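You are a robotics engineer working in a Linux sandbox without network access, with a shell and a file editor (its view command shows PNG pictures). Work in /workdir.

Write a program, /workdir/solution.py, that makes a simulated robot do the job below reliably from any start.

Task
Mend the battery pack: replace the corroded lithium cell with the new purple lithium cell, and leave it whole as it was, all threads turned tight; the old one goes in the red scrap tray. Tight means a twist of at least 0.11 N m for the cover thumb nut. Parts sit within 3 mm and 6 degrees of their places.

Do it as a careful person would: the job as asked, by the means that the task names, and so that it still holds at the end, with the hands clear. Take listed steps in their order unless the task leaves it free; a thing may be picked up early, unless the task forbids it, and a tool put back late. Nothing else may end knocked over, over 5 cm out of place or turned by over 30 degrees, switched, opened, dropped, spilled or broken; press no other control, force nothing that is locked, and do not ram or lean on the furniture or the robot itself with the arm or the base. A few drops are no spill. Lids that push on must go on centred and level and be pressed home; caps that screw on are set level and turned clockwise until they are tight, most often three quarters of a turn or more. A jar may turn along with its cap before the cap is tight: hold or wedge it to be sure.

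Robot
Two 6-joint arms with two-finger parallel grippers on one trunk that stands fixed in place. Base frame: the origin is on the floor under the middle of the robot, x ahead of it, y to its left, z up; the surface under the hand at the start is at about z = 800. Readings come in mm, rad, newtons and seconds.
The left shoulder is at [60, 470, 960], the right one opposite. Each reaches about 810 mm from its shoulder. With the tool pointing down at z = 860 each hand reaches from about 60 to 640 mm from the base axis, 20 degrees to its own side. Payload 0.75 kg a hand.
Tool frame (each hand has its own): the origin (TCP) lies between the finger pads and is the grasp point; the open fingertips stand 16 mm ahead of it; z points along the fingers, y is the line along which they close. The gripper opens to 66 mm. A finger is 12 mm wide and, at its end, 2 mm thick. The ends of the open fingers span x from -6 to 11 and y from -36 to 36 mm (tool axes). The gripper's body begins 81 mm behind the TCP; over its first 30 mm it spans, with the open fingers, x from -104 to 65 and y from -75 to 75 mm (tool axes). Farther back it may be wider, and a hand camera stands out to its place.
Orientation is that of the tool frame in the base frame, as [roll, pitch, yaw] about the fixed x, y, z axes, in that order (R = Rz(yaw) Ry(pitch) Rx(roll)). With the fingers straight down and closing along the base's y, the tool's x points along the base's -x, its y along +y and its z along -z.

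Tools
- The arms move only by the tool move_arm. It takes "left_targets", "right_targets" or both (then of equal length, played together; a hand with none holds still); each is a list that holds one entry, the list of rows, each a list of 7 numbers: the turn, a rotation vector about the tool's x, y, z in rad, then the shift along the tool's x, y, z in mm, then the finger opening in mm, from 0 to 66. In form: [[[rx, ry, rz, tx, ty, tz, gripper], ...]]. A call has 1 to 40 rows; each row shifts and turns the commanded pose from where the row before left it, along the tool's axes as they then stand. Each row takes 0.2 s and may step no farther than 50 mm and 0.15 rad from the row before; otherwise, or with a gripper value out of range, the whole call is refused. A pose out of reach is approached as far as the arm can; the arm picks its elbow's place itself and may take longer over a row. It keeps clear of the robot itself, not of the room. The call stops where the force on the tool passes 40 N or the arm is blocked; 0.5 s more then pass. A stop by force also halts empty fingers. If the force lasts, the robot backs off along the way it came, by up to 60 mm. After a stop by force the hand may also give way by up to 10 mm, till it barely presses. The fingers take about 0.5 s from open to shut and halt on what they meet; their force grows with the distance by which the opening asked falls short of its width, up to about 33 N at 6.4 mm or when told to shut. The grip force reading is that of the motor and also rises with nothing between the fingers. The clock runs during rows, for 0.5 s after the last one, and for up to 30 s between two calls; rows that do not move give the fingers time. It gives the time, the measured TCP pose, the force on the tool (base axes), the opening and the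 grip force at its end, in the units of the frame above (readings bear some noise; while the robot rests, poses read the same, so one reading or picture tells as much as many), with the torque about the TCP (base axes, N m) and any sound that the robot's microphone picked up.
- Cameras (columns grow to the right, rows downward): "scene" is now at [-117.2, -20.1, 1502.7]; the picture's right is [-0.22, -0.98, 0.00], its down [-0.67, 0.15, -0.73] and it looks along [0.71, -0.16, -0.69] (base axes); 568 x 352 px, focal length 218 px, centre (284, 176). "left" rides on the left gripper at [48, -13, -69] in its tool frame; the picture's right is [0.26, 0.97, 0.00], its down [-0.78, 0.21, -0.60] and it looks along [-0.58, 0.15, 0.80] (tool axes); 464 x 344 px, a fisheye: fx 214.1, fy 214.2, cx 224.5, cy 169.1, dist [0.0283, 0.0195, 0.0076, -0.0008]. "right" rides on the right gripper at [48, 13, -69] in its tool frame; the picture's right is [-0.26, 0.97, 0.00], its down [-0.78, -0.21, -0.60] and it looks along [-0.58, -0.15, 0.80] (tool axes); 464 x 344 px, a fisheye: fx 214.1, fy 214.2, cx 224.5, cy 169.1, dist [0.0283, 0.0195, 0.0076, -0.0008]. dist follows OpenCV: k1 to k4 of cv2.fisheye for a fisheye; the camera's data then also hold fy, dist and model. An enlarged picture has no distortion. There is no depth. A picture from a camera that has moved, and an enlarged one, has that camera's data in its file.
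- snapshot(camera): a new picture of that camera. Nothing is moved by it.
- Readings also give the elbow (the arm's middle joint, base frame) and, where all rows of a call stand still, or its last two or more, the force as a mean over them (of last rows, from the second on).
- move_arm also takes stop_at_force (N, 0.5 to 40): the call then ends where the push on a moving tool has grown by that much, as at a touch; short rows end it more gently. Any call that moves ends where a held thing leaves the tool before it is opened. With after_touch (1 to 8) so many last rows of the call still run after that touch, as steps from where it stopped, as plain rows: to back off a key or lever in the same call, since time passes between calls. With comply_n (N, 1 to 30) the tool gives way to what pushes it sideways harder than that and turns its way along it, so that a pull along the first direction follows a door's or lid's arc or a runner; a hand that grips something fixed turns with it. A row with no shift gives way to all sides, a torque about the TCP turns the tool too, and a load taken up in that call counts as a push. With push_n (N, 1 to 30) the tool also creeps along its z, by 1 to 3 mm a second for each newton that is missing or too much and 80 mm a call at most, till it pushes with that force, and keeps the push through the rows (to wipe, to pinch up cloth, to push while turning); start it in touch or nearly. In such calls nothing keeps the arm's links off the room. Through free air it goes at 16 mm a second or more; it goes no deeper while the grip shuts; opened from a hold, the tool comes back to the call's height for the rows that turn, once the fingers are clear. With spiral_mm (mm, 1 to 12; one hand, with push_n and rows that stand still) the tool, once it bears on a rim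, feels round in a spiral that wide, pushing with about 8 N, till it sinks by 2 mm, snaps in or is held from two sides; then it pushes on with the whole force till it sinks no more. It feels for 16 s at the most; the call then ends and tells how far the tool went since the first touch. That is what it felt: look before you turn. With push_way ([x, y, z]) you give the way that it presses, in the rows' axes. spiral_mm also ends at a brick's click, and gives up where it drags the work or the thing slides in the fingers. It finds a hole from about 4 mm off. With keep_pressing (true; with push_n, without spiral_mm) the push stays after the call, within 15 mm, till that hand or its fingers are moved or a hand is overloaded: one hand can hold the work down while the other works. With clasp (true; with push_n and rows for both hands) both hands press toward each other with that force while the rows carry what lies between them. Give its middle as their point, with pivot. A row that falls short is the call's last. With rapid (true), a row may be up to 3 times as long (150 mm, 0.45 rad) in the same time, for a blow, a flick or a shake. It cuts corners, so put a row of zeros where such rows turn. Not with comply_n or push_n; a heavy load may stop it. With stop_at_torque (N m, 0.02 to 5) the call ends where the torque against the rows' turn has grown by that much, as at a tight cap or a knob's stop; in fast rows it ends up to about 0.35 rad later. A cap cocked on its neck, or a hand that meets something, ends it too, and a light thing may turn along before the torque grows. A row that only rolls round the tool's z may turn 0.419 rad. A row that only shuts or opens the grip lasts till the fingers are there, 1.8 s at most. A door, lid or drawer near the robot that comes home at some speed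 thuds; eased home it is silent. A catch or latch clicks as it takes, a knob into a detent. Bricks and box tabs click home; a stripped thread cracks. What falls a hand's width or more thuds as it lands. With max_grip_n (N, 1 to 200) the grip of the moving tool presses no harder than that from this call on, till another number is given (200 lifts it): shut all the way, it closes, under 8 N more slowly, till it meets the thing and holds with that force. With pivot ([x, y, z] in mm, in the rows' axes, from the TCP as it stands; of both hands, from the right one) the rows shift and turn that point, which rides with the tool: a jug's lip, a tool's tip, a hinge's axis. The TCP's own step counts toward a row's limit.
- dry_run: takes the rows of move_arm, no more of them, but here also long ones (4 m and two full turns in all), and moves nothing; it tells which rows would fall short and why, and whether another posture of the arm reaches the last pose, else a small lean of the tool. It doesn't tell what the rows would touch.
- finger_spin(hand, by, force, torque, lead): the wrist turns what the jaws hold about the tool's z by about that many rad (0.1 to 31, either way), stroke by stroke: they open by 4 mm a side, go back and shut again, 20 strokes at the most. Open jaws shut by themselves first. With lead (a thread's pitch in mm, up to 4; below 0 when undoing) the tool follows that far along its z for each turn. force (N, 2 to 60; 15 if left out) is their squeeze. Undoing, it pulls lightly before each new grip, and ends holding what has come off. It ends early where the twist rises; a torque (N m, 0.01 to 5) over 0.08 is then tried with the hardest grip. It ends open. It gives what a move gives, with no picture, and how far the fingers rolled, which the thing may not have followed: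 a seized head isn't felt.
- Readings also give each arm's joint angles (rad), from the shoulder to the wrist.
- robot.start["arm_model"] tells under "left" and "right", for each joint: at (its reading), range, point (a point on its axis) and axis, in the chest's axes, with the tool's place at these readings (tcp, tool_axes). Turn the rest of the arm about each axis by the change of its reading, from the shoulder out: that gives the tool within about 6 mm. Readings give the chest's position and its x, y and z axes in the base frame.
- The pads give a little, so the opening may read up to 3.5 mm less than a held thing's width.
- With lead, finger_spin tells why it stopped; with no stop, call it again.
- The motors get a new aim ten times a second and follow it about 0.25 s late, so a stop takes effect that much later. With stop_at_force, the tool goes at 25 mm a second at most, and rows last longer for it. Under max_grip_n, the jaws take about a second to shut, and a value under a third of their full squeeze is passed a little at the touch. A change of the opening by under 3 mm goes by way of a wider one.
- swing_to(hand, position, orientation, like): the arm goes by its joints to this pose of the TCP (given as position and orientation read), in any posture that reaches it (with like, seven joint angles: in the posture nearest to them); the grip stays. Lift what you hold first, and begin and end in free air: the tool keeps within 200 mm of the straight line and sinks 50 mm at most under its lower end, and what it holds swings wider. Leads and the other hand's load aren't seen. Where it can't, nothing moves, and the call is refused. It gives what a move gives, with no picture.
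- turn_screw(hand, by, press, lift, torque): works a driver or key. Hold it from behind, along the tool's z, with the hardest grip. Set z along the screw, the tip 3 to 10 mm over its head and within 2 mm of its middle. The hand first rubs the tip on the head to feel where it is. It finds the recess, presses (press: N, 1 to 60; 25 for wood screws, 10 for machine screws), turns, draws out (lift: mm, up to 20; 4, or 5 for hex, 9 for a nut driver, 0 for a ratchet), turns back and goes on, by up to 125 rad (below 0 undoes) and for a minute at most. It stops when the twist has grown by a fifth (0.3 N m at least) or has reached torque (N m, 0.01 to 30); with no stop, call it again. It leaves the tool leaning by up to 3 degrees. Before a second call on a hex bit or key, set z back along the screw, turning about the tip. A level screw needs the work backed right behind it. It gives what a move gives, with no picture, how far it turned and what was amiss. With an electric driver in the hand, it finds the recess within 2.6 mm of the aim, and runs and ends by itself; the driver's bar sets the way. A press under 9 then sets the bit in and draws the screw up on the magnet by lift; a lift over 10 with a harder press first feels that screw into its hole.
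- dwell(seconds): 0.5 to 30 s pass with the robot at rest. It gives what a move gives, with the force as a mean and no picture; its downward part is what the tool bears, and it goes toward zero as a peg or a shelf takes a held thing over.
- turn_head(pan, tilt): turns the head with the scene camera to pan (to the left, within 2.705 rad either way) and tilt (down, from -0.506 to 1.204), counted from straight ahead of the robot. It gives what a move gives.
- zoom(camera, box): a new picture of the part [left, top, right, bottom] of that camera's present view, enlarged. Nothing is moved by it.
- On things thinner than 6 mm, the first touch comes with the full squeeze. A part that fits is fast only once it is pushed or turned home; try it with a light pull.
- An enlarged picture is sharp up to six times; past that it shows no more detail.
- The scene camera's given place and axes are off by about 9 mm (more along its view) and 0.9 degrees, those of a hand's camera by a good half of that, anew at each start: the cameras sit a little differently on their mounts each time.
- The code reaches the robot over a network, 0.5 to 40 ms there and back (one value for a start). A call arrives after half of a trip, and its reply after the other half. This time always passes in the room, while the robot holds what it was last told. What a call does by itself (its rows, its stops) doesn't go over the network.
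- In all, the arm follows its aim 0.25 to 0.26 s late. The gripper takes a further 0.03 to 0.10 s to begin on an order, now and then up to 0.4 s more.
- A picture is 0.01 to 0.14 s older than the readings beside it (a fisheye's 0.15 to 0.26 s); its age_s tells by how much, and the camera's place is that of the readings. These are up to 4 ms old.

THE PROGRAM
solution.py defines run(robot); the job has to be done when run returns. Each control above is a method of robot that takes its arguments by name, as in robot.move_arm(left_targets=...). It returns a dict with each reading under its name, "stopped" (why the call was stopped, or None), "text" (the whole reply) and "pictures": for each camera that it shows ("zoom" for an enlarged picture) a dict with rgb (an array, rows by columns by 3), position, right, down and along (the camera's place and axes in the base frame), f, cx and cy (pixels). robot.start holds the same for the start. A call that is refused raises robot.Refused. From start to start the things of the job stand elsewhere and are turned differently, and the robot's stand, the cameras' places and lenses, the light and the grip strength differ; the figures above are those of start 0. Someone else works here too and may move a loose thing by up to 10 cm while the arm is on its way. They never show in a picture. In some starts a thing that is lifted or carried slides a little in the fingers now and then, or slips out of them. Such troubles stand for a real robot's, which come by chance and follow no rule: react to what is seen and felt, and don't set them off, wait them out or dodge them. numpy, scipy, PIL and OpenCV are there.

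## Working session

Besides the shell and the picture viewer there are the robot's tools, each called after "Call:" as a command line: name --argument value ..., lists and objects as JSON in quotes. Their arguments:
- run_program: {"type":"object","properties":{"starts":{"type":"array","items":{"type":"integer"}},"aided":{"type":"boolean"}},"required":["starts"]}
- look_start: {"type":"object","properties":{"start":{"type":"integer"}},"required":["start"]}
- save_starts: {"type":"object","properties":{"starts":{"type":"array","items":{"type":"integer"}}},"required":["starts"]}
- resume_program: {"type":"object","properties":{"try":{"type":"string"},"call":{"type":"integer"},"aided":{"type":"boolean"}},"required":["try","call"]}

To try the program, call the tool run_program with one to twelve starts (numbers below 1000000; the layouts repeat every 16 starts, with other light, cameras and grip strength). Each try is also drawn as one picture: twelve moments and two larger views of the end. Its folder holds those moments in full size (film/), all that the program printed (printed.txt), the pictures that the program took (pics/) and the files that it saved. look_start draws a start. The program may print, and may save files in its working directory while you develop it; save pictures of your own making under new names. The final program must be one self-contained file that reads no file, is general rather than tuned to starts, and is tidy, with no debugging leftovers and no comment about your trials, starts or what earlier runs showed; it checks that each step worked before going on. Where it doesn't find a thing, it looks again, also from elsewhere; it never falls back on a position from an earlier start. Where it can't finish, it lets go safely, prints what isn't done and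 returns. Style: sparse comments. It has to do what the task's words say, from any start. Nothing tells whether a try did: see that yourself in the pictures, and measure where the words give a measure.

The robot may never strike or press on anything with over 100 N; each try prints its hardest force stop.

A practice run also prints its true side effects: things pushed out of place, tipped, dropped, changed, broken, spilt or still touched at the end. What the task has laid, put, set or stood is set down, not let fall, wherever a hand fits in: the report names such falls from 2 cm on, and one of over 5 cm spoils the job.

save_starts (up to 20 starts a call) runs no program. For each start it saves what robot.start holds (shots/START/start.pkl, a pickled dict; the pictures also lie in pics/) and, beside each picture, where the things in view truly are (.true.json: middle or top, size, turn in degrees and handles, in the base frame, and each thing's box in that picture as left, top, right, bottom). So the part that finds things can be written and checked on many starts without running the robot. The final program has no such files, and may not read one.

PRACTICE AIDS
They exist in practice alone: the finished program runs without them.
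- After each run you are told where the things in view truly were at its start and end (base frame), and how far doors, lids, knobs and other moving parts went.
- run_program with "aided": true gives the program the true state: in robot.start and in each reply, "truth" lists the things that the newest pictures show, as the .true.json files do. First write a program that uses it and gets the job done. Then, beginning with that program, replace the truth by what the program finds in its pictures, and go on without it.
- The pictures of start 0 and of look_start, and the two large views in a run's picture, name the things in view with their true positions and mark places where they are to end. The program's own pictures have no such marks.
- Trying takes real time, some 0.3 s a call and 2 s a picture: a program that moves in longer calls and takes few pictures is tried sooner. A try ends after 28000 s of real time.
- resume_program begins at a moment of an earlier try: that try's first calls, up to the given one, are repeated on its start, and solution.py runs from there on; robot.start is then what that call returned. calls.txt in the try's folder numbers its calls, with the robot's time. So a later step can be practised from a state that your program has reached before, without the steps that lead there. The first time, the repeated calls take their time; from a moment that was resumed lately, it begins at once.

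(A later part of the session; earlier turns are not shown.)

```bash
cd /workdir; cat src/e_bench.py src/f_shop.py
```

```text
# ---------------------------------------------------------------- the bench

class Bench:
    """Where the bench is clear, from a picture of the scene camera."""

    STEP = 4.0
    CORNER = np.array([140.0, -480.0])
    GRID = CORNER + STEP * np.moveaxis(np.mgrid[:150, :260], 0, -1)
    CLUTTER = 45.0

    def __init__(self, view, things):
        pixels = view.pixels(np.dstack([self.GRID, np.full(self.GRID.shape[:2], BENCH)]))
        grey = cv2.GaussianBlur(view.rgb.min(2), (0, 0), 1.2)
        slope = np.hypot(*np.gradient(grey)) / (grey + 20)
        plain = (slope < 0.022) & (view.hsv[1] < 0.2) & (grey > 70)
        labels = cv2.connectedComponents(plain.astype(np.uint8), connectivity=4)[1]
        bench = labels == 1 + np.bincount(labels[plain], grey[plain] ** 2)[1:].argmax()
        bench = cv2.dilate(bench.astype(np.uint8), np.ones((3, 3)))
        self.clear = (sample(bench, pixels, 0) > 0) & view.inside(pixels)
        self.behind = {t: sample(view.shadow([t.pose(t.kind.body)], 9), pixels, 0) > 0 for t in things}
        self.unseen = np.any([np.zeros_like(self.clear), *self.behind.values()], axis=0)

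    def read(self, grid, points):
        return map_coordinates(grid, np.moveaxis((points[..., :2] - self.CORNER) / self.STEP, -1, 0),
                               order=0, mode='nearest')

    def footprint(self, thing):
        corners = (thing.pose(thing.kind.body)[:, 1::-1] - self.CORNER[::-1]) / self.STEP
        hull = cv2.convexHull(np.round(corners).astype(np.int32))
        return cv2.fillConvexPoly(np.zeros(self.clear.shape, np.uint8), hull, 1) > 0

    def heights(self, things, margin):
        """How high things stand at each place, or within 'margin' of it."""
        grid = np.where(self.clear | self.unseen, 0, self.CLUTTER).astype(np.float32)
        grid = cv2.morphologyEx(grid, cv2.MORPH_OPEN, np.ones((3, 3)))
        for thing in things:
            top = thing.pose(thing.kind.body)[:, 2].max() - BENCH
            grid = np.maximum(grid, self.footprint(thing) * np.float32(top))
        size = 2 * int(margin / self.STEP) + 1
        return cv2.dilate(grid, cv2.getStructuringElement(cv2.MORPH_ELLIPSE, (size, size))) + BENCH

    def room(self, things, leaving):
        """The distance from each place to the nearest thing or edge, once 'leaving' has left."""
        free = self.clear
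        if leaving in self.behind:
            free = free | self.behind[leaving] & (cv2.dilate(self.footprint(leaving) * np.uint8(1), np.ones((9, 9))) > 0)
        for thing in things:
            free = free & ~self.footprint(thing)
        return cv2.distanceTransform(free.astype(np.uint8), cv2.DIST_L2, 5) * self.STEP


# ---------------------------------------------------------------- finding and moving things

def level(pose):
    """The pose of a thing that has been stood on the bench."""
    return Pose(at(pose.p, BENCH), yawed(pose.yaw))


def spins(pose, count=16):
    return [pose * Pose(R=yawed(2 * np.pi * k / count)) for k in range(count)]


class Workshop:
    """Both arms, the loose things and the means to find and move these."""

    def __init__(self, robot, things):
        self.robot, self.things = robot, things
        self.arms = [Arm(robot, 'left'), Arm(robot, 'right')]
        self.pack = things[0]
        self.bench = self.frame = None

    def loose(self, *but):
        return [t for t in self.things if t.pose and not (t.fitted or t.grip or t in but)]

    def place_of(self, thing):
        return self.pack.pose * thing.seat if thing.fitted else thing.pose

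    # finding

    def park(self, arm):
        rest = Pose([240, arm.side * 400, 1050], fingers_down(0))
        if np.linalg.norm(arm.pose.p - rest.p) < 50:
            return
        if self.bench:
            self.travel(arm, arm.joints(rest), keep_height=True)
        else:
            arm.lift(max(1.0, 1000 - arm.pose.p[2]))
            arm.glide(rest, 40)

    def overview(self):
        if self.frame is None:
            self.robot.turn_head(pan=0.0, tilt=0.9)
            wide = View(self.robot.snapshot(camera='scene')['pictures']['scene'])
            self.frame = wide.box(block(440, 800, BENCH, BENCH + 100) + [420, 30, 0]).tolist()
        return View(self.robot.zoom(camera='scene', box=self.frame)['pictures']['zoom'])

    def survey(self):
        """Looks over the bench with the scene camera, for things that have moved and for clear places."""
        for arm in self.arms:
            self.park(arm)
        view = self.overview()
        for thing in self.things:
            if not thing.fitted and not self.shows(view, thing, 14):
                self.seek(view, thing)
        self.bench = Bench(view, self.loose())
        log('survey', *['%s %s' % (t.name, P(t.pose)) for t in self.loose()])  #dev
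        sketch(view, 'survey', [t.pose(t.kind.hull) for t in self.loose()])  #dev

    def shows(self, view, thing, radius):
        """Where the view shows the thing near its known place, or None."""
        if thing.pose is None:
            return None
        kind = thing.kind
        swing = 0.0 if kind.round and thing.pose.tilt < 0.5 else 0.25
        pose, score = search(view, kind.colour(view), kind.hull, thing.pose, radius, swing, 3.0)
        log('   shows', thing.name, round(score, 2), pose.p - thing.pose.p)  #dev
        return pose if score > 0.3 else None

    def seek(self, view, thing):
        """Searches the whole view for a thing; tells whether it was found."""
        kind, fingers = thing.kind, view.hidden
        view.hidden = fingers | view.shadow([t.pose(t.kind.body) for t in self.loose(thing) if t.kind is not TRAY])
        mask = kind.colour(view) & (view.hidden == 0)
        around, radius = (level(thing.pose), 240) if thing.pose else (Pose([400, 0, BENCH]), 340)
        pose, score = search(view, mask, kind.hull, around, radius, 0.0 if kind.round else np.pi / 2)
        log('   seek', thing.name, round(score, 2), P(pose))  #dev
        if score > 0.35:
            self.relocate(thing, fit([view], kind.parts, pose, [4, 4, 0.01, 1e-4, 1e-4, 0.1])[0])
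        view.hidden = fingers
        return score > 0.35

    def relocate(self, thing, pose):
        thing.pose = pose

    def calibrate(self, arm, thing):
        kind, views = thing.kind, []
        middle = thing.pose(UP * kind.size[2] / 2)
        out = arm.outward(middle)
        aside = np.cross(UP, out)
        arm.asked = 45.0
        for shift, distance, rolls in ((-15 * out, 125, (2.4, 0.8, -0.8, -2.4)), (-60 * out, 105, (-1.0, 1.0)),
                                       (55 * aside - 25 * out, 110, (0.0,)), (-55 * aside - 25 * out, 110, (0.0,))):
            height = max(0.0, BENCH + 50 - middle[2])
            self.travel(arm, arm.joints(arm.facing(middle + shift + UP * height, distance), arm.read[5]), True)
            for roll in rolls:
                arm.roll_to(roll)
                tips = [arm.pose(finger(side, arm.opening, 20)) for side in (1, -1)]
                views.append(arm.look(np.vstack([thing.pose(kind.body * [1.15, 1.4, 1]), *tips])))
        thing.pose = arm.calibrate(views, kind, thing.pose)
        log('calibrated', arm.hand, P(thing.pose), np.degrees(arm.offsets), arm.last_fit[0][6:9], arm.chain.shoulder, 'share %.2f' % ((abs(arm.last_fit[1]) < 1).sum() / sum(t.expected for t in arm.last_fit[2] + arm.last_fit[3])))  #dev

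    def prepare(self, arm):
        """Clears the way for an arm and calibrates it if that is still to do."""
        for other in self.arms:
            if other is not arm:
                self.park(other)
        if not arm.calibrated:
            arm.swing(arm.order(arm.q))
            marks = [t for t in self.loose() if t.kind in (PACK, TRAY, COVER)]
            self.calibrate(arm, min(marks, key=lambda t: max(0.0, arm.stretch(t.pose.p)) + 30 * (t.kind is TRAY)))

    def sight(self, arm, thing):
        """Measures a thing's pose with the hand's camera, from two opposite sides; gives the views."""
        kind = thing.kind
        for attempt in range(3):
            middle = thing.pose(UP * kind.size[2] / 2)
            stance = arm.facing(middle, max(100.0, BENCH + 140 - middle[2]))
            across = 0.0 if kind.round else wrap(stance.yaw - thing.pose.yaw, np.pi) * arm.side
            rolls = sorted(np.clip(wrap(np.array([1, -1]) * np.pi / 2 - across), -2.8, 2.8),
                           key=lambda roll: abs(roll - arm.read[5]))
            arm.asked = 66.0
            self.travel(arm, arm.joints(stance, arm.read[5]), True)
            views = []
            for roll in rolls:
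                arm.roll_to(roll)
                views.append(arm.look(thing.pose(kind.body), 20))
            pose = self.shows(views[0], thing, 24) or self.shows(views[1], thing, 24)
            if pose:
                pose, share = fit(views, kind.parts, pose, [5, 5, 2, 0.003, 0.003, 0.1])
                log('sight', arm.hand, thing.name, P(pose), 'share %.2f' % share, 'moved', pose.p - thing.pose.p)  #dev
                for v in views: sketch(v, 'sight', [pose(p.corners) for p in kind.parts])  #dev
                if share > 0.45:
                    self.relocate(thing, pose)
                    return views
            if attempt or not self.seek(arm.look(), thing):
                self.survey()
        raise Failed(f'{thing.name} was not found')

    def regard(self, arm):
        """Measures how the held thing sits in the fingers; gives the view."""
        thing = arm.load
        view = arm.look((arm.pose * thing.grip)(thing.kind.body), 22)
        for reaches in ((4, 2.5, 1.5, 1.2), (14, 9, 5, 2.5, 1.2)):
            pose, share = fit([view], thing.kind.held, view.tool * thing.grip, [3, 0.7, 3, 0.015, 0.1, 0.02], reaches)
            grip = view.tool.inv() * pose
            log('regard', thing.name, 'share %.2f' % share, (thing.grip.inv() * grip).p, np.degrees(rotvec((thing.grip.inv() * grip).R)), 'grip', grip.p)  #dev
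            sketch(view, 'regard', [pose(p.corners) for p in thing.kind.held])  #dev
            if share > 0.5:
                thing.grip = grip
                break
        return view

    # planning

    def spots(self, thing, arms, near):
        """Clear places for a thing, with their costs. It is within the upright reach of the first arm there."""
        bench, kind = self.bench, thing.kind
        room = bench.room(self.loose(thing), thing)
        if thing is not self.pack:
            room = np.minimum(room, cv2.distanceTransform(~bench.footprint(self.pack) * np.uint8(1),
                                                          cv2.DIST_L2, 5) * bench.STEP - 30)
        yaws = [0.0] if kind.round else np.arange(6) * np.pi / 6
        goals = []
        for yaw in [thing.pose.yaw] if thing is self.pack else yaws:
            along = [bench.GRID + heading(yaw)[:2] * (kind.size[0] - kind.size[1]) * k for k in (-0.6, 0, 0.6)]
            space = np.min([bench.read(room, points) for points in along], axis=0) - kind.size[1] / 2
            stretch = np.max([arms[0].stretch(points) for points in along], axis=0) + 45 * (thing is self.pack)
            cost = (np.maximum(55 - space, 0) ** 2 / 20 + np.linalg.norm(bench.GRID - near[:2], axis=-1) / 10
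                    + np.maximum(arms[-1].stretch(bench.GRID), 0) / 4)
            cost[(space < 14) | (stretch > 0) | (arms[0].stretch(bench.GRID) < -300)] = np.inf
            for _ in range(3 if kind.round or thing is self.pack else 1):
                best = np.unravel_index(cost.argmin(), cost.shape)
                if cost[best] < np.inf:
                    place = Pose(at(bench.GRID[best], BENCH), yawed(yaw))
                    turns = 16 if kind.round else 1 if thing is self.pack else 2
                    goals += [(pose, cost[best]) for pose in spins(place, turns)]
                    cost[np.linalg.norm(bench.GRID - bench.GRID[best], axis=-1) < 45] = np.inf
        return goals

    def grip(self, kind, lean, flip):
        """The hand's pose in the frame of the thing that it holds."""
        pad = np.array([0.0 if kind is NUT else 2.5, 0, TIP - 6])
        return Pose(UP * (kind.tips + 6), fingers_down(flip) @ rot([0, lean, 0])) * Pose(-pad)

    def plan(self, arm, thing, goals, lean=True):
        """The cheapest way for this arm to take a thing to one of the goals: cost, its pose, the grip, the goal."""
        kind = thing.kind
        ignored = [thing] + [self.pack] * (not lean)
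        maps = [(self.bench.heights(self.loose(*ignored), margin), self.bench.heights(self.loose(), margin), weight)
                for margin, weight in ((4, 10.0), (16, 1.0), (28, 0.2))]
        fingers, body = hand_points(kind.width + 20)

        def effort(tool, source):
            q = arm.reach(tool)
            if q is None or arm.reach(Pose(at(tool.p, max(tool.p[2] + 30, BENCH + 125)), tool.R)) is None:
                return np.inf
            cost = 2 * abs(q[5]) + 20 * max(0.0, abs(q[5]) - 2.5) + 10 * abs(q[3])
            for others, everything, weight in maps:
                for points, grid in ((tool(fingers), others), (tool(body), everything if source else others)):
                    cost += weight * max(0.0, (self.bench.read(grid, points) - points[:, 2]).max())
            return cost

        place = self.place_of(thing)
        sources = spins(place, 2 if thing.fitted and kind is not NUT else 16) if kind.round else [place]
        best = np.inf, None, None, None
        for angle in (0, -0.3, 0.3, -0.55, 0.55, -0.8, 0.8, -1.05, 1.05) if lean and not thing.fitted else [0]:
            for flip in [0] if kind.round else [0, np.pi]:
                grip, base = self.grip(kind, angle, flip), 40 * abs(angle)
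                if base >= best[0]:
                    continue
                taking, source = min(((effort(pose * grip, True), pose) for pose in sources), key=lambda e: e[0])
                if base + taking >= best[0]:
                    continue
                giving, goal = min(((effort(pose * grip, False) + cost, pose) for pose, cost in goals),
                                   key=lambda e: e[0], default=(np.inf, None))
                if base + taking + giving < best[0]:
                    best = base + taking + giving, source, grip, goal
        return best

    # moving

    def travel(self, arm, q, keep_height=False):
        """Goes over all that is in the way to above the pose of these joint angles, with a load as low as may be."""
        points = np.vstack(hand_points(max(arm.opening, arm.asked)))
        if arm.load:
            points = np.vstack([points, arm.load.grip(arm.load.kind.points)])
        grid = self.bench.heights(self.loose(), 14)
        if not arm.load:
            grid = np.maximum(grid, BENCH + 90)
        line = arm.line(q, 16 if arm.load else 30)
        needed = [pose.p[2] + (self.bench.read(grid, pose(points)) - pose(points)[:, 2]).max() + 14 for pose, _ in line]
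        if keep_height:
            needed = np.maximum(needed, [pose.p[2] for pose, _ in line])
        heights = maximum_filter1d(needed, 3)
        for k in range(1, len(line)):
            heights[k] = max(heights[k], heights[k - 1] - 20)
        for k in range(len(line) - 1, 0, -1):
            heights[k - 1] = max(heights[k - 1], heights[k] - 20)
        if heights[0] > arm.pose.p[2] + 2:
            arm.lift(heights[0] - arm.pose.p[2], 16)
        arm.go([(Pose(at(pose.p, z), pose.R), roll) for (pose, roll), z in zip(line[1:], heights[1:])])
        if arm.stopped:
            raise Failed('the arm met something on its way')

    def grasp(self, arm, thing, source, grip):
        tool = source * grip
        lowest = tool(hand_points(0)[0])[:, 2].min()
        q = arm.joints(tool.moved(UP * max(0.0, BENCH + 1.5 - lowest)))
        arm.asked = min(66.0, thing.kind.width + 20)
        self.travel(arm, q)
        arm.glide(arm.joints(arm.chain.forward(q)[0].moved(UP * 10), q[5] - arm.offsets[5]), 12)
        miss = arm.settle(q, 0.5 if thing.kind is NUT else 0.8, 4)
        log('grasp', thing.name, 'miss', miss, 'q', q, 'lean %.2f' % (np.pi - tool.tilt))  #dev
        if np.linalg.norm(miss) > 3.5:
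            raise Failed(f'the fingers did not get round {thing.name}')
        self.hold(arm, thing, source)

    def hold(self, arm, thing, pose):
        arm.press(0)
        if abs(arm.jaws(0) - thing.kind.width) > 3.5:
            raise Failed(f'the fingers did not close on {thing.name}')
        grip = arm.pose.inv() * pose
        squared = Pose(R=rot(np.cross(grip.R[:, 1], [0, np.sign(grip.R[1, 1]), 0])))
        thing.grip = Pose(grip.p * [1, 0, 1], squared.R @ grip.R)
        arm.load = thing

    def release(self, arm):
        thing = arm.load
        thing.pose = arm.pose * thing.grip
        arm.load = thing.grip = None
        arm.press(0)
        arm.jaws(min(66.0, thing.kind.width + 18))

    def put(self, arm, goal):
        """Stands the held thing at the goal."""
        thing = arm.load
        self.travel(arm, arm.joints(goal * thing.grip.inv()))
        self.regard(arm)
        tool = goal * thing.grip.inv()
        arm.glide(tool.moved(UP * 8), 10)
        arm.glide(tool.moved(-UP * 6), 3)
        height = (arm.pose * thing.grip).p[2] - goal.p[2]
        log('put', thing.name, P(goal), 'height %.1f' % height)  #dev
        if height > 6:
            raise Failed(f'{thing.name} met something where it was to stand')
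        self.release(arm)
        thing.pose = Pose(at(thing.pose.p, goal.p[2]), yawed(thing.pose.yaw))
        arm.lift(25, 8)

    def move(self, thing, goals):
        """Takes a loose thing to one of the places that goals(arm) gives, with the arm that does it best."""
        costs = [self.plan(arm, thing, goals(arm))[0] + 15 * (not arm.calibrated) for arm in self.arms]
        log('move', thing.name, np.array(costs))  #dev
        if min(costs) > 400:
            raise Failed(f'neither hand can move {thing.name}')
        arm = self.arms[int(np.argmin(costs))]
        self.prepare(arm)
        self.sight(arm, thing)
        cost, source, grip, goal = self.plan(arm, thing, goals(arm))
        if cost > 400:
            raise Failed(f'{thing.name} is not where the hand can take it')
        self.grasp(arm, thing, source, grip)
        arm.lift(12, 4)
        self.put(arm, goal)
        return arm
```

```bash
cd /workdir; cat src/g_job.py devlib.py build.sh mm.py
```

```text
# ---------------------------------------------------------------- the job

NUDGES = [np.zeros(3)] * 2 + [heading(a) for a in np.array([0, 3, 1, 4, 2, 5]) * np.pi / 3]
THREAD = 5.0
LEAD = 0.75 / (2 * np.pi)
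TIGHT = 0.2


class Job(Workshop):
    def __init__(self, robot):
        self.tray, self.new = Thing('the scrap tray', TRAY), Thing('the new cell', CELL)
        self.old = Thing('the corroded cell', OLD_CELL, Pose(UP * CELL_FOOT))
        self.cover = Thing('the cover', COVER, Pose(UP * COVER_FOOT))
        self.board = Thing('the contact board', BOARD, Pose(UP * BOARD_FOOT))
        self.nuts = [Thing(f'thumb nut {k + 1}', NUT, Pose([x, 0, COVER_TOP])) for k, x in enumerate((STUD, -STUD))]
        super().__init__(robot, [Thing('the pack', PACK), self.tray, self.new, self.cover, self.board, self.old,
                                 *self.nuts])
        self.arm = self.home = None
        self.undone = {nut: 0.0 for nut in self.nuts}

    def steps(self):
        return [('finding the things', self.set_up),
                *[(f'taking off {nut.name}', partial(self.unscrew, nut)) for nut in self.nuts],
                ('taking off the cover', partial(self.take_off, self.cover)),
                ('taking off the contact board', partial(self.take_off, self.board)),
                ('putting the corroded cell in the scrap tray', self.scrap),
                ('putting in the new cell', partial(self.put_on, self.new, COVER_FOOT - CELL_FOOT)),
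                ('putting back the contact board', partial(self.put_on, self.board, STUD_TOP - BOARD_FOOT)),
                ('putting back the cover', partial(self.put_on, self.cover, STUD_TOP + 3 - COVER_TOP)),
                *[(f'tightening {nut.name}', partial(self.screw, nut)) for nut in self.nuts],
                ('putting the pack back in its place', self.tidy)]

    def relocate(self, thing, pose):
        if thing is self.pack and self.home:
            studs = [[STUD, 0, 0], [-STUD, 0, 0]]
            if np.linalg.norm(pose(studs) - thing.pose(studs), axis=1).min() > 25:
                turn = UP * wrap(pose.yaw - thing.pose.yaw)
                self.home = self.home.moved(at(pose.p - thing.pose.p, 0), turn)
                log('PACK MOVED BY SOMEONE')  #dev
        thing.pose = pose

    def mark(self, thing, fitted):
        thing.fitted = fitted
        self.pack.kind = PACK if self.cover.fitted else BOARDED if self.board.fitted else BARE

    def set_up(self):
        self.survey()
        for thing in (self.pack, self.tray, self.new):
            if thing.pose is None:
                raise Failed(f'{thing.name} was not found')
        self.home = self.home or self.pack.pose
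        room = self.bench.room(self.loose(), None)
        self.arm = max(self.arms, key=lambda arm: ((room > 40) & (arm.stretch(self.bench.GRID) < 0)).sum())
        if self.arm.stretch(self.pack.pose([nut.seat.p for nut in self.nuts])).max() > -15:
            self.move(self.pack, lambda arm: self.spots(self.pack, [self.arm, arm], self.pack.pose.p))
            self.arm.calibrated = False
        self.prepare(self.arm)

    def aside(self, thing):
        """Where a part that comes off the pack is to wait."""
        cost, source, grip, goal = self.plan(self.arm, thing, self.spots(thing, [self.arm], self.pack.pose.p), False)
        if goal is None:
            raise Failed(f'there is no room for {thing.name}')
        return source, grip, goal

    # the nuts

    def watch_pack(self, nut):
        """Measures the pack again from close over a nut; gives the view, or None if the pack is not seen there."""
        pack = self.pack
        view = self.arm.look(pack.pose(drum(nut.seat.p[0], 30, COVER_TOP, 100)))
        if self.arm.load:
            view.hidden |= view.shadow([view.tool(self.arm.load.grip(NUT.body * [1.3, 1.3, 1]))], 3)
        pose, share = fit([view], PACK.held, pack.pose, [4, 4, 0.05, 5e-4, 5e-4, 0.08])
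        log('   watch share %.2f' % share, pose.p - pack.pose.p, '%.1f' % np.degrees(pose.yaw - pack.pose.yaw))  #dev
        sketch(view, 'watch', [pose(SHELL)])  #dev
        if share < 0.55:
            return None
        pack.pose = pose
        return view

    def round_nut(self, nut, height, roll):
        """Brings the open fingers round a nut that stands this high on its stud, and closes them."""
        arm = self.arm

        def goal():
            return arm.joints(arm.upright(self.place_of(nut)(UP * (height + 2.5 + TIP))), roll)

        arm.asked = 28.0
        if gap(arm.pose.p, self.place_of(nut).p) > 6 or arm.pose.p[2] > BENCH + 125:
            self.travel(arm, np.r_[goal()[:5], arm.q[5]])
        else:
            arm.jaws(28)
        arm.roll_to(roll)
        if not self.watch_pack(nut):
            raise Failed('the pack is not where it was')
        miss = arm.chain.forward(goal())[0].p - arm.pose.p
        if np.hypot(*miss[:2]) > 0.8 or abs(miss[2]) > 1.5:
            miss = arm.settle(goal())
            log('   centre', miss)  #dev
        arm.press(0)
        if abs(arm.jaws(0) - NUT.width) > 3 or abs(miss[2]) > 3.5:
            raise Failed(f'the fingers did not close on {nut.name}')

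    def unscrew(self, nut):
        arm = self.arm
        if not nut.fitted:
            return
        self.survey()
        self.sight(arm, self.pack)
        goal = self.aside(nut)[2]
        for _ in range(12):
            self.round_nut(nut, min(THREAD, self.undone[nut] * LEAD), -arm.ROLL * arm.side)
            arm.press(8 if self.undone[nut] else 14)
            if not self.undone[nut]:
                arm.roll(-1.0, 0.12)
            arm.roll_to(arm.ROLL * arm.side)
            log('   undo', arm.pose.p, arm.opening, arm.torque[2], arm.force)  #dev
            arm.press(0)
            self.undone[nut] += 2 * arm.ROLL
            if self.undone[nut] * LEAD > THREAD + 0.4 and self.lift_nut(nut):
                return self.put(arm, goal)
        raise Failed(f'{nut.name} does not come off')

    def lift_nut(self, nut):
        """Lifts the nut, and tells whether it came away from the pack."""
        arm = self.arm
        nut.grip, arm.load = Pose(UP * (TIP + 2.5), fingers_down(0)), nut
        self.mark(nut, False)
        arm.lift(14, 3)
        if self.watch_pack(nut):
            return True
        arm.lift(-14, 3)
        nut.grip = arm.load = None
        self.mark(nut, True)
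        return False

    def screw(self, nut):
        arm = self.arm
        if not nut.fitted:
            self.fetch(nut)
            self.sleeve(nut)
        else:
            self.sight(arm, self.pack)
        for stroke in range(14):
            if arm.opening > NUT.width + 3:
                self.round_nut(nut, np.clip(self.undone[nut] * LEAD, 0, THREAD), arm.ROLL * arm.side)
            arm.press(8)
            tight = self.turn_home(nut)
            arm.press(0)
            arm.jaws(28)
            if tight:
                return
        raise Failed(f'{nut.name} does not turn tight')

    def turn_home(self, nut):
        """Turns the gripped nut clockwise as far as the wrist goes; tells whether it became tight."""
        arm = self.arm
        out = []  #dev
        while arm.read[5] * arm.side + arm.ROLL > 0.1:
            before = arm.read[5]
            left = before * arm.side + arm.ROLL
            if self.undone[nut] > 12 and arm.torque[2] < 0.12:
                arm.roll(left, stop_at_torque=0.12)
            else:
                arm.roll(min(left, 0.25 if arm.torque[2] < 0.1 else 0.08))
            self.undone[nut] -= abs(arm.read[5] - before)
            out.append('%.1f:%.2f' % (self.undone[nut], arm.torque[2]))  #dev
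            if arm.torque[2] > TIGHT:
                break
        log('   do', arm.pose.p, arm.opening, arm.force, *out)  #dev
        return arm.torque[2] > TIGHT

    def sleeve(self, nut):
        """Sets the held nut over the tip of its stud."""
        arm, outward = self.arm, np.sign(nut.seat.p[0])
        facing = Pose(R=yawed(np.pi * (outward > 0)))

        def tool(point):
            pose = self.pack.pose * Pose(point) * facing * nut.grip.inv()
            roll = arm.joints(pose, 0.0)
            needed = wrap(pose.yaw - arm.chain.forward(roll)[0].yaw) * arm.side
            spare = Pose(R=yawed((np.clip(needed, -2.7, 2.7) - needed) * arm.side))
            return self.pack.pose * Pose(point) * facing * spare * nut.grip.inv()

        for _ in range(2):
            rest = tool(nut.seat.p - [18 * outward, 0, 0])
            self.travel(arm, arm.joints(rest))
            if not self.watch_pack(nut):
                raise Failed('the pack is not where it was')
            rest = tool(nut.seat.p - [18 * outward, 0, 0])
            arm.glide(rest.moved(UP * 4), 6)
            arm.glide(rest.moved(-UP * 9), 3)
            nut.grip = nut.grip.moved(UP * (arm.pose.p[2] - rest.p[2]))
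            log('touch %.2f' % (arm.pose.p[2] - rest.p[2]))  #dev
            view = self.watch_pack(nut)
            if not view:
                raise Failed('the pack is not where it was')
            view.hidden = view.shadow([view.tool(finger(side, view.opening)) for side in (1, -1)], 3)
            held, share = fit([view], NUT.held, view.tool * nut.grip, [2, 0.7, 0.1, 0.003, 0.003, 0.003], (4, 2, 1))
            log('in hand %.2f' % share, (view.tool.inv() * held).p)  #dev
            if share > 0.4:
                nut.grip = view.tool.inv() * held
            tip = self.pack.pose * Pose(at(nut.seat.p, STUD_TOP))
            stud, share = fit([view], [STUD_PART], tip, [1, 1, 0.1, 1e-4, 1e-4, 1e-4], (2, 1.2, 0.8))
            log('stud %.2f' % share, (tip.inv() * stud).p)  #dev
            sketch(view, 'sleeve', [held(p.corners) for p in NUT.held] + [stud(STUD_PART.corners)])  #dev
            point = self.pack.pose.inv()((stud if share > 0.5 else tip).p)
            arm.lift(14, 5)
            for nudge in NUDGES:
                if self.peck(tool(point + nudge), 0.3) > 2.2:
                    nut.grip = arm.load = None
                    self.undone[nut] = THREAD / LEAD
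                    return self.mark(nut, True)
        raise Failed(f'{nut.name} does not go on its stud')

    # cover, board and cells

    def peck(self, entry, tolerance):
        """Lowers the load from just above the pose where it has to enter; gives how far it sank."""
        arm = self.arm
        above = entry.moved(UP * 2)
        miss = arm.settle(above, tolerance, 5)
        if miss[2] < -2.5:
            return -1.0
        arm.glide(entry.moved(-UP * 10), 2.5)
        depth = entry.p[2] - arm.pose.p[2]
        log('   peck miss', miss, 'depth %.1f' % depth, 'drift', (arm.pose.p - entry.p)[:2])  #dev
        if depth < 2.2:
            arm.glide(entry.moved(UP * 5), 4)
        return depth

    def lift_out(self, thing, source, grip):
        arm = self.arm
        self.grasp(arm, thing, source, grip)
        self.mark(thing, False)
        clear = COVER_FOOT if thing is self.old else STUD_TOP
        arm.lift(clear + 8 - thing.seat.p[2], 5)

    def take_off(self, thing):
        if thing.fitted:
            self.survey()
            self.sight(self.arm, self.pack)
            source, grip, goal = self.aside(thing)
            self.lift_out(thing, source, grip)
            self.put(self.arm, goal)

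    def find_corroded(self, views):
        """The place in the pack of the one cell whose top is not purple."""
        shares = []
        for x in (PITCH, 0.0, -PITCH):
            ring = self.pack.pose(drum(x, 7.2, CELL_FOOT + 64))
            seen = [(sample(purple(v), v.pixels(ring), 0), sample(v.hidden, v.pixels(ring), 0) == 0) for v in views]
            shares.append((sum((a & b).sum() for a, b in seen) / max(1, sum(b.sum() for _, b in seen)), x))
        log('purple', shares)  #dev
        (least, x), (second, _), _ = sorted(shares)
        if least > 0.35 or second < 0.5:
            raise Failed('the corroded cell cannot be told from the others')
        return Pose([x, 0, CELL_FOOT])

    def in_tray(self, arm=None):
        return [(pose, 0.0) for pose in spins(Pose(at(self.tray.pose.p, BENCH + 4)))]

    def scrap(self):
        old = self.old
        self.survey()
        if old.fitted:
            old.seat = self.new.seat = self.find_corroded(self.sight(self.arm, self.pack))
            cost, source, grip, goal = self.plan(self.arm, old, self.in_tray(), False)
            if cost > 100:
                nearest = min(self.arms, key=lambda arm: arm.stretch(self.tray.pose.p))
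                spots = self.spots(old, [self.arm, nearest], self.tray.pose.p)
                cost, source, grip, goal = self.plan(self.arm, old, spots, False)
            if goal is None:
                raise Failed(f'there is no room for {old.name}')
            self.lift_out(old, source, grip)
            self.put(self.arm, goal)
            self.survey()
        arm = self.arm if gap(old.pose.p, self.tray.pose.p) < 30 else self.move(old, self.in_tray)
        self.sight(arm, self.tray)
        self.sight(arm, old)
        if (np.abs(self.tray.pose.inv()(old.pose.p))[:2] > [38, 31]).any():
            raise Failed(f'{old.name} is not in the tray')

    def fetch(self, thing):
        """Takes a part from the bench into the working hand, having measured the pack."""
        arm = self.arm
        self.survey()
        if arm.stretch(thing.pose.p) > 0:
            self.move(thing, lambda carrier: self.spots(thing, [arm, carrier], thing.pose.p))
            self.survey()
        self.sight(arm, self.pack)
        self.sight(arm, thing)
        seats = spins(self.pack.pose * thing.seat, 16 if thing.kind is NUT else 2 if thing.kind.round else 1)
        cost, source, grip, goal = self.plan(arm, thing, [(seat, 0.0) for seat in seats], False)
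        if goal is None:
            raise Failed(f'{thing.name} is not where the hand can take it')
        self.grasp(arm, thing, source, grip)
        arm.lift(12, 4)
        return self.pack.pose.inv() * goal

    def put_on(self, thing, travel):
        """Fits a part that has to be lined up this far above its seat."""
        arm, pack = self.arm, self.pack
        seat = self.fetch(thing)

        def tool(shift):
            return pack.pose * seat.moved(shift) * thing.grip.inv()

        side = np.sign(pack.pose.inv()(arm.pose.p)[1])
        self.travel(arm, arm.joints(tool([0, 0 if thing.kind.round else 65 * side, 0])))
        self.regard(arm)
        view = arm.look()
        view.hidden |= view.shadow([view.tool(thing.grip(thing.kind.body))], 3)
        pose, share = fit([view], pack.kind.parts, pack.pose, [3, 3, 0.05, 5e-4, 5e-4, 0.05])
        log('check pack %.2f' % share, pose.p - pack.pose.p, '%.1f' % np.degrees(pose.yaw - pack.pose.yaw))  #dev
        sketch(view, 'check', [pose(p.corners) for p in pack.kind.parts])  #dev
        if share < 0.3 or gap(pose.p, pack.pose.p) > 4:
            raise Failed('the pack is not where it was')
        self.travel(arm, arm.joints(tool([0, 0, 0])))
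        arm.glide(tool(UP * (travel + 8)), 5)
        for nudge in NUDGES:
            if self.peck(tool(nudge * 1.3 + UP * travel), 0.4) > 6:
                break
            arm.glide(tool(UP * (travel + 8)), 5)
            self.regard(arm)
        else:
            raise Failed(f'{thing.name} does not go into its place')
        sunk = (arm.pose * thing.grip).p[2] - (pack.pose * seat).p[2]
        arm.lift(-sunk - 9, 3)
        proud = (arm.pose * thing.grip).p[2] - (pack.pose * seat).p[2]
        log('seated', thing.name, 'proud %.1f' % proud)  #dev
        if proud > 3:
            raise Failed(f'{thing.name} does not go home')
        self.release(arm)
        self.mark(thing, True)
        arm.lift(30, 8)

    def tidy(self):
        self.survey()
        self.sight(self.arm, self.pack)
        if gap(self.pack.pose.p, self.home.p) > 20 or abs(wrap(self.pack.pose.yaw - self.home.yaw)) > 0.2:
            self.move(self.pack, lambda arm: [(level(self.home), 0.0)])
        self.survey()

    # trouble

    def let_go(self):
        """Stands down what a hand still holds, and lifts the hands clear."""
        for arm in self.arms:
            thing = arm.load
            if thing and arm.opening > thing.kind.width - 5:
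                spots = self.spots(thing, [arm], arm.pose.p)
                goal = min(spots, key=lambda s: s[1] + 10 * abs(wrap(s[0].yaw - (arm.pose * thing.grip).yaw)))[0]
                self.put(arm, goal)
            elif thing:
                thing.pose = level(arm.pose * thing.grip)
                arm.load = thing.grip = None
            if arm.pose.p[2] < BENCH + 130:
                arm.press(0)
                arm.jaws(min(66.0, max(arm.opening + 12, 30.0)))
                arm.lift(BENCH + 130 - arm.pose.p[2], 10)

    def do(self, first=0):
        steps = self.steps()
        for k, (name, action) in list(enumerate(steps))[first:]:
            checkpoint(self, k)  #dev
            for attempt in range(5):
                try:
                    log('==', name, attempt)  #dev
                    action()
                    break
                except (Failed, self.robot.Refused) as trouble:
                    print(f'{name}: {trouble}')
                    log('TROUBLE', name, trouble)  #dev
                    self.let_go()
            else:
                print('not done:', ', '.join(name for name, _ in steps[k:]))
                return
        print('done')


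def run(robot):
    Job(robot).do()

# ---- dev
import pickle, time, os, traceback
np.set_printoptions(precision=2, suppress=True, linewidth=200)
LOG=open('log.txt','w'); SPY=[None]; N=[0]
def log(*a): print('%6.1f #%d'%(SPY[0].t,SPY[0].n),*a,file=LOG); LOG.flush()
def sketch(view,name,bodies,traces=()):
    im=np.clip(view.rgb,0,255).astype(np.uint8).copy()
    for corners in bodies:
        for p in outline(view,view.eye,corners)[1]: cv2.circle(im,tuple(np.round(np.clip(p,-999,999)).astype(int)),0,(0,255,255),-1)
    N[0]+=1; cv2.imwrite('k%04d_%03d_%s.jpg'%(SPY[0].n,N[0],name),im[:,:,::-1])
class Spy:
    def __init__(s,r): s._r=r; s.truth=r.start.get('truth'); s.last=r.start; s.t=r.start.get('t',0); s.n=0; s.start=r.start; s.Refused=r.Refused; SPY[0]=s
    def __getattr__(s,n):
        f=getattr(s._r,n)
        def g(**k):
            s.n+=1
            try: r=f(**k)
            except s.Refused as e: log('      REFUSED',n,e); raise
            s.truth=r.get('truth') or s.truth; s.last=r; s.t=r.get('t',s.t)
            if 'pictures' not in r or not r['pictures']:
                ex=[l for l in r['text'].split('\n') if not l.startswith(('left_','right_','t:','chest','head')) and l.strip() and 'joints allow' not in l]
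                if ex or r['stopped']: log('      NOTE',n,r['stopped'],str(ex)[:300])
            return r
        return g
    def things(s,*names): return [(t['name'][-9:],t.get('centre'),t.get('yaw'),t.get('tilt')) for t in s.truth or [] if any(n in t['name'] for n in names)]
def P(p): return '%s yaw %.1f'%(p.p.round(1),np.degrees(p.yaw))+(' tilt %.1f'%np.degrees(p.tilt) if p.tilt>.01 else '')
KINDS=dict(PACK=PACK,BOARDED=BOARDED,BARE=BARE,COVER=COVER,BOARD=BOARD,NUT=NUT,CELL=CELL,OLD_CELL=OLD_CELL,TRAY=TRAY)
CLASSES={c.__name__:c for c in (Pose,Chain,View,Thing,Arm,Bench,Job)}
def _new(name): return CLASSES[name].__new__(CLASSES[name])
class Pk(pickle.Pickler):
    def persistent_id(s,o):
        if isinstance(o,Spy): return 'robot'
        if isinstance(o,Kind): return [k for k in KINDS if KINDS[k] is o][0]
        if isinstance(o,type) and o.__name__ in CLASSES and CLASSES[o.__name__] is o: return 'class '+o.__name__
class Up(pickle.Unpickler):
    def persistent_load(s,p): return SPY[0] if p=='robot' else CLASSES[p[6:]] if p.startswith('class ') else KINDS[p]
def checkpoint(job,k):
    log('CHECKPOINT',k,'call',SPY[0].n,'cpu %.0f'%time.process_time(),SPY[0].things('case','lithium','contact','cover'))
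    for a in job.arms:
        a.last_fit=None; a.wide.rgb=a.wide.rgb[...,:1].astype(np.uint8); a.wide.smooth=a.wide.hsv=None
    with open('state%d.pkl'%k,'wb') as f: Pk(f,2).dump((job,SPY[0].n))
RESUME=None
def run(robot):
    robot=Spy(robot)
    try:
        if RESUME:
            job,robot.n=Up(open('/workdir/runs/%s/state%d.pkl'%RESUME,'rb')).load(); main(job,RESUME[1])
        else: main(Job(robot),0)
    except Exception: log(traceback.format_exc()); raise
    log('END',robot.things('case','lithium','contact','cover'))
def main(job,k): job.do(k)
# usage: build.sh [extra.py] ; dev build
cd /workdir; cat src/[a-g]_*.py devlib.py $1 > solution.py; python3 -m py_compile solution.py
import sys,cv2,numpy as np
# usage: mm.py out ncols height files...
out,n,H=sys.argv[1],int(sys.argv[2]),int(sys.argv[3]); fs=sys.argv[4:]
ims=[]
for f in fs:
    im=cv2.imread(f); s=H/im.shape[0]; im=cv2.resize(im,None,fx=s,fy=s,interpolation=cv2.INTER_AREA if s<1 else cv2.INTER_CUBIC)[:H]
    cv2.putText(im,f.split('/')[-1][:-4],(3,14),0,0.5,(0,255,255),1); ims.append(im)
rows=[np.hstack(ims[i:i+n]) for i in range(0,len(ims),n)]
W=max(r.shape[1] for r in rows)
cv2.imwrite(out,np.vstack([np.pad(r,((0,0),(0,W-r.shape[1]),(0,0))) for r in rows]))
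```

```bash
cd /workdir; ls runs/020_start28 | tr '\n' ' '; sed -n '/CHECKPOINT 5/,$p' runs/020_start28/log.txt | cut -c1-220 | head -90
```

```text
calls.txt film film.png k0007_001_survey.jpg k0039_002_survey.jpg k0046_003_sight.jpg k0046_004_sight.jpg k0050_005_watch.jpg k0062_006_watch.jpg k0071_007_watch.jpg k0082_008_watch.jpg k0091_009_watch.jpg k0102_010_watch.jpg k0113_011_watch.jpg k0122_012_watch.jpg k0130_013_watch.jpg k0134_014_regard.jpg k0142_015_survey.jpg k0149_016_sight.jpg k0149_017_sight.jpg k0153_018_watch.jpg k0165_019_watch.jpg k0176_020_watch.jpg k0187_021_watch.jpg k0198_022_watch.jpg k0207_023_watch.jpg k0216_024_watch.jpg k0227_025_watch.jpg k0237_026_watch.jpg k0241_027_regard.jpg k0241_028_regard.jpg k0249_029_survey.jpg k0256_030_sight.jpg k0256_031_sight.jpg k0267_032_regard.jpg k0275_033_survey.jpg k0282_034_sight.jpg k0282_035_sight.jpg k0293_036_regard.jpg k0301_037_survey.jpg k0308_038_sight.jpg k0308_039_sight.jpg k0319_040_regard.jpg k0319_041_regard.jpg k0327_042_survey.jpg k0363_043_sight.jpg k0363_044_sight.jpg k0379_045_regard.jpg k0392_046_sight.jpg k0392_047_sight.jpg k0399_048_sight.jpg k0399_049_sight.jpg k0402_050_survey.jpg k0409_051_sight.jpg k0409_052_sight.jpg k0416_053_sight.jpg k0416_054_sight.jpg k0429_055_regard.jpg k0431_056_check.jpg k0446_057_regard.jpg k0455_058_regard.jpg k0470_059_regard.jpg k0483_060_regard.jpg k0498_061_regard.jpg k0513_062_regard.jpg k0527_063_regard.jpg k0543_064_regard.jpg k0547_065_regard.jpg k0558_066_survey.jpg k0565_067_sight.jpg k0565_068_sight.jpg k0572_069_sight.jpg k0572_070_sight.jpg k0577_071_survey.jpg k0584_072_sight.jpg k0584_073_sight.jpg k0596_074_regard.jpg k0598_075_check.jpg k0614_076_regard.jpg k0614_077_regard.jpg k0628_078_regard.jpg k0628_079_regard.jpg k0642_080_regard.jpg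 k0642_081_regard.jpg k0656_082_regard.jpg k0656_083_regard.jpg k0670_084_regard.jpg k0670_085_regard.jpg k0676_086_regard.jpg k0676_087_regard.jpg k0684_088_regard.jpg k0684_089_regard.jpg k0694_090_regard.jpg k0694_091_regard.jpg k0699_092_regard.jpg k0699_093_regard.jpg k0710_094_survey.jpg k0717_095_sight.jpg k0717_096_sight.jpg k0724_097_sight.jpg k0724_098_sight.jpg k0733_099_sight.jpg k0733_100_sight.jpg k0736_101_survey.jpg k0743_102_sight.jpg k0743_103_sight.jpg k0746_104_survey.jpg k0747_105_survey.jpg k0754_106_sight.jpg k0754_107_sight.jpg k0761_108_sight.jpg k0761_109_sight.jpg k0770_110_sight.jpg k0770_111_sight.jpg k0773_112_survey.jpg k0780_113_sight.jpg k0780_114_sight.jpg k0783_115_survey.jpg k0784_116_survey.jpg k0791_117_sight.jpg k0791_118_sight.jpg k0798_119_sight.jpg k0798_120_sight.jpg k0807_121_sight.jpg k0807_122_sight.jpg k0810_123_survey.jpg k0820_124_survey.jpg log.txt pics printed.txt solution.py state0.pkl state1.pkl state2.pkl state3.pkl state4.pkl state5.pkl state6.pkl  382.3 #298 CHECKPOINT 5 call 298 cpu 7 [('tery case', [321.0, 173.0, 849.0], -85.0, 0), ('hium cell', [413.0, 71.0, 832.0], 27.0, 0), ('act board', [414.0, 285.0, 807.0], -58.0, 0), ('ery cover', [331.0, 420.0, 823.0], 
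 382.3 #298 == putting the corroded cell in the scrap tray 0
 386.5 #301    shows the pack 0.74 [0. 0. 0.]
 386.5 #301    shows the scrap tray 0.61 [3. 3. 0.]
 386.5 #301    shows the new cell 0.81 [0. 0. 0.]
 386.5 #301    shows the cover 0.58 [-6. -6.  0.]
 386.5 #301    shows the contact board 0.31 [  3. -12.   0.]
 386.5 #301    shows thumb nut 1 0.77 [-6. -3.  0.]
 386.5 #301    shows thumb nut 2 0.87 [3. 6. 0.]
 386.5 #301 survey the pack [298.4 171.4 798.8] yaw 93.7 the scrap tray [299.1 -86.2 800. ] yaw 26.2 the new cell [387.4  75.4 800. ] yaw 1.1 the cover [312.9 420.2 800. ] yaw -150.2 the contact board [392.7 284.  800. ]
 394.9 #308    shows the pack 0.81 [0. 0. 0.]
 394.9 #308 sight left the pack [298.1 171.8 798.6] yaw 93.6 share 0.82 moved [-0.37  0.44 -0.2 ]
 394.9 #308 purple [(np.float64(0.671875), 24.0), (np.float64(0.0), 0.0), (np.float64(1.0), -24.0)]
 401.5 #312 grasp the corroded cell miss [0.19 0.48 0.12] q [ 0.88  0.3   1.85  0.01  0.99 -0.63] lean 0.01
 410.4 #319 regard the corroded cell share 0.07 [-0.19  0.04  0.06] [-0.06 -0.68 -0.  ] grip [ 1.79  0.04 60.14]
 410.4 #319 regard the corroded cell share 0.06 [-0.2   0.05  0.09] [-0.08 -0.73 -0.  ] grip [ 1.8   0.05 60.11]
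 413.2 #321 put the corroded cell [336.  24. 800.] yaw -67.5 height -1.7
 421.0 #327    shows the pack 0.72 [0. 0. 0.]
 421.0 #327    shows the scrap tray 0.62 [3. 3. 0.]
 421.0 #327    shows the new cell 0.8 [0. 0. 0.]
 421.0 #327    shows the cover 0.58 [-6. -6.  0.]
 421.0 #327    shows the contact board 0.33 [  0. -12.   0.]
 421.0 #327    shows the corroded cell 0.2 [ 9. 12.  0.]
 421.0 #327    seek the corroded cell 0.2 [344.2  36.4 800. ] yaw -67.3
 421.0 #327    shows thumb nut 1 0.8 [-6. -3.  0.]
 421.0 #327    shows thumb nut 2 0.87 [3. 6. 0.]
 421.0 #327 survey the pack [298.1 171.8 798.6] yaw 93.6 the scrap tray [299.1 -86.2 800. ] yaw 26.2 the new cell [387.4  75.4 800. ] yaw 1.1 the cover [312.9 420.2 800. ] yaw -150.2 the contact board [392.7 284.  800. ]
 421.0 #327 move the corroded cell [17.69 15.57]
 450.3 #356 calibrated right [299.1 -86.2 799.7] yaw 24.6 [ 0.35  0.57 -0.63 -2.33 -1.14  1.21] [-2.6   4.7   4.18] [  32.8  -458.13  960.  ] share 0.79
 459.9 #363    shows the corroded cell 0.5 [ 6. 18.  0.]
 459.9 #363 sight right the corroded cell [342.7  34.2 797.3] yaw -69.7 share 1.00 moved [ 6.53  9.84 -2.68]
 467.9 #371 grasp the corroded cell miss [0.1  0.09 0.47] q [1.01 0.99 0.64 0.   1.51 1.04] lean 0.00
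 475.5 #379 regard the corroded cell share 0.92 [0.17 0.11 1.11] [-0.26 -0.54 -0.  ] grip [ 2.22  0.11 59.01]
 478.2 #381 put the corroded cell [299.1 -86.2 804. ] yaw 45.0 height -0.9
 489.4 #392    shows the scrap tray 0.93 [0. 0. 0.]
 489.4 #392 sight right the scrap tray [300.  -85.5 799.4] yaw 24.6 share 1.00 moved [ 0.97  0.74 -0.35]
 496.1 #399    shows the corroded cell 0.7 [0. 0. 0.]
 496.1 #399 sight right the corroded cell [299.8 -84.1 802.7] yaw 40.9 share 1.00 moved [-0.37 -0.17 -1.26]
 496.1 #399 CHECKPOINT 6 call 399 cpu 11 [('tery case', [320.0, 174.0, 849.0], -85.0, 0), ('hium cell', [413.0, 71.0, 832.0], 27.0, 0), ('ery cover', [331.0, 420.0, 823.0], 31.0, 0), ('thumb nut', [333.0, 316.0, 805.0], 
 496.1 #399 == putting in the new cell 0
 502.1 #402    shows the pack 0.73 [0. 0. 0.]
 502.1 #402    shows the scrap tray 0.59 [3. 0. 0.]
 502.1 #402    shows the new cell 0.81 [0. 0. 0.]
 502.1 #402    shows the cover 0.58 [-6. -6.  0.]
 502.1 #402    shows the contact board 0.33 [  3. -12.   0.]
 502.1 #402    shows the corroded cell 0.4 [-6.  0.  0.]
 502.1 #402    shows thumb nut 1 0.78 [-6. -3.  0.]
 502.1 #402    shows thumb nut 2 0.87 [3. 6. 0.]
 502.1 #402 survey the pack [298.1 171.8 798.6] yaw 93.6 the scrap tray [300.  -85.5 799.4] yaw 24.6 the new cell [387.4  75.4 800. ] yaw 1.1 the cover [312.9 420.2 800. ] yaw -150.2 the contact board [392.7 284.  800. ]
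 510.6 #409    shows the pack 0.87 [0. 3. 0.]
 510.6 #409 sight left the pack [296.8 173.4 798.4] yaw 94.1 share 0.82 moved [-1.26  1.58 -0.19]
 518.3 #416    shows the new cell 0.57 [ -3. -12.   0.]
 518.3 #416 sight left the new cell [388.6  68.8 799. ] yaw 1.5 share 0.47 moved [ 1.24 -6.55 -1.02]
 526.1 #422 grasp the new cell miss [ 0.23  0.1  -0.2 ] q [ 0.87  0.73  1.12 -0.    1.29  0.11] lean 0.00
 533.4 #429 regard the new cell share 0.55 [-2.89 -1.63  5.63] [-0.19 -1.38 -0.16] grip [ 4.68 -1.63 53.22]
 534.2 #431 check pack 1.00 [-0.1   0.23  0.  ] -0.1
 548.8 #446 regard the new cell share 0.79 [ 0.33  0.9  -1.71] [0.04 1.62 0.02] grip [ 4.31 -0.75 54.92]
 553.9 #451    peck miss [-0.22  0.25 -1.05] depth -0.6 drift [ 0.64 -6.41]
 556.5 #455 regard the new cell share 0.75 [-5.89  0.27  3.56] [0.29 6.85 0.04] grip [10.18 -0.45 51.33]
 566.4 #466    peck miss [-0.16  0.65 -1.09] depth -2.5 drift [ 1.09 -5.43]
 569.1 #470 regard the new cell share 0.51 [-1.27  0.47  2.13] [0.62 0.91 0.03] grip [11.18  0.01 49.06]
 578.6 #483 regard the new cell share 0.66 [-4.58 -0.54 -0.08] [-0.48  6.13  0.01] grip [15.73 -0.51 48.51]
 588.4 #494    peck miss [-0.28  0.8  -1.03] depth 1.9 drift [ 0.8  -2.33]
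 591.3 #498 regard the new cell share 0.51 [1.28 0.42 1.34] [ 0.91 -8.93  0.28] grip [14.16 -0.1  47.52]
 601.0 #509    peck miss [-0.57 -1.05  0.88] depth 1.3 drift [ 0.79 -0.2 ]
 603.4 #513 regard the new cell share 0.78 [-4.74  0.08  5.43] [ 2.73  3.09 -0.18] grip [18.38 -0.15 41.68]
 613.0 #524    peck miss [0.46 0.4  0.38] depth 4.9 drift [0.31 0.36]
 614.9 #527 regard the new cell share 0.62 [ 0.3   0.15 -1.09] [-0.34  1.33  0.06] grip [18.24  0.08 42.8 ]
 624.7 #538    peck miss [-0.18 -0.03 -1.05] depth -1.5 drift [ 1.32 -4.47]
 628.1 #543 regard the new cell share 0.53 [-3.63 -0.12  3.74] [0.78 1.95 0.01] grip [21.19 -0.3  38.52]
 628.1 #543 TROUBLE putting in the new cell the new cell does not go into its place
 633.1 #547 regard the new cell share 0.83 [-0.77 -0.35 -2.27] [-4.15 13.92  0.62] grip [22.41 -0.48 40.6 ]
 636.3 #549 put the new cell [360.  32. 800.] yaw -90.0 height 0.3
 643.0 #555 == putting in the new cell 1
 647.7 #558    shows the pack 0.75 [-3.  0.  0.]
 647.7 #558    shows the scrap tray 0.59 [3. 0. 0.]
 647.7 #558    shows the new cell 0.79 [0. 6. 0.]
 647.7 #558    shows the cover 0.58 [-6. -6.  0.]
 647.7 #558    shows the contact board 0.31 [  3. -12.   0.]
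 647.7 #558    shows the corroded cell 0.43 [-6.  0.  0.]
 647.7 #558    shows thumb nut 1 0.77 [-6. -3.  0.]
 647.7 #558    shows thumb nut 2 0.86 [3. 6. 0.]
 647.7 #558 survey the pack [296.8 173.4 798.4] yaw 94.1 the scrap tray [300.  -85.5 799.4] yaw 24.6 the new cell [363.   31.2 800. ] yaw -89.5 the cover [312.9 420.2 800. ] yaw -150.2 the contact board [392.7 284.  800.
 656.1 #565    shows the pack 0.8 [-3.  0.  0.]
 656.1 #565 sight left the pack [294.4 172.6 798.7] yaw 94.1 share 0.82 moved [-2.43 -0.81  0.31]
 663.8 #572    shows the new cell 0.46 [-3.  0.  0.]
 663.8 #572 sight left the new cell [361.7  31.1 799.2] yaw -90.4 share 0.45 moved [-1.32 -0.13 -0.79]
 664.7 #574    seek the new cell 0.35 [363.   31.2 800. ] yaw -89.5
 668.9 #577    shows the pack 0.76 [0. 0. 0.]
 668.9 #577    shows the scrap tray 0.58 [-3. -3.  0.]
```

```bash
cd /workdir/runs/020_start28; python3 ../../mm.py /tmp/m.png 4 380 k0416_053_sight.jpg k0416_054_sight.jpg k0429_055_regard.jpg k0446_057_regard.jpg k0455_058_regard.jpg k0308_038_sight.jpg k0319_040_regard.jpg k0379_045_regard.jpg
```

```text
(no output)
```

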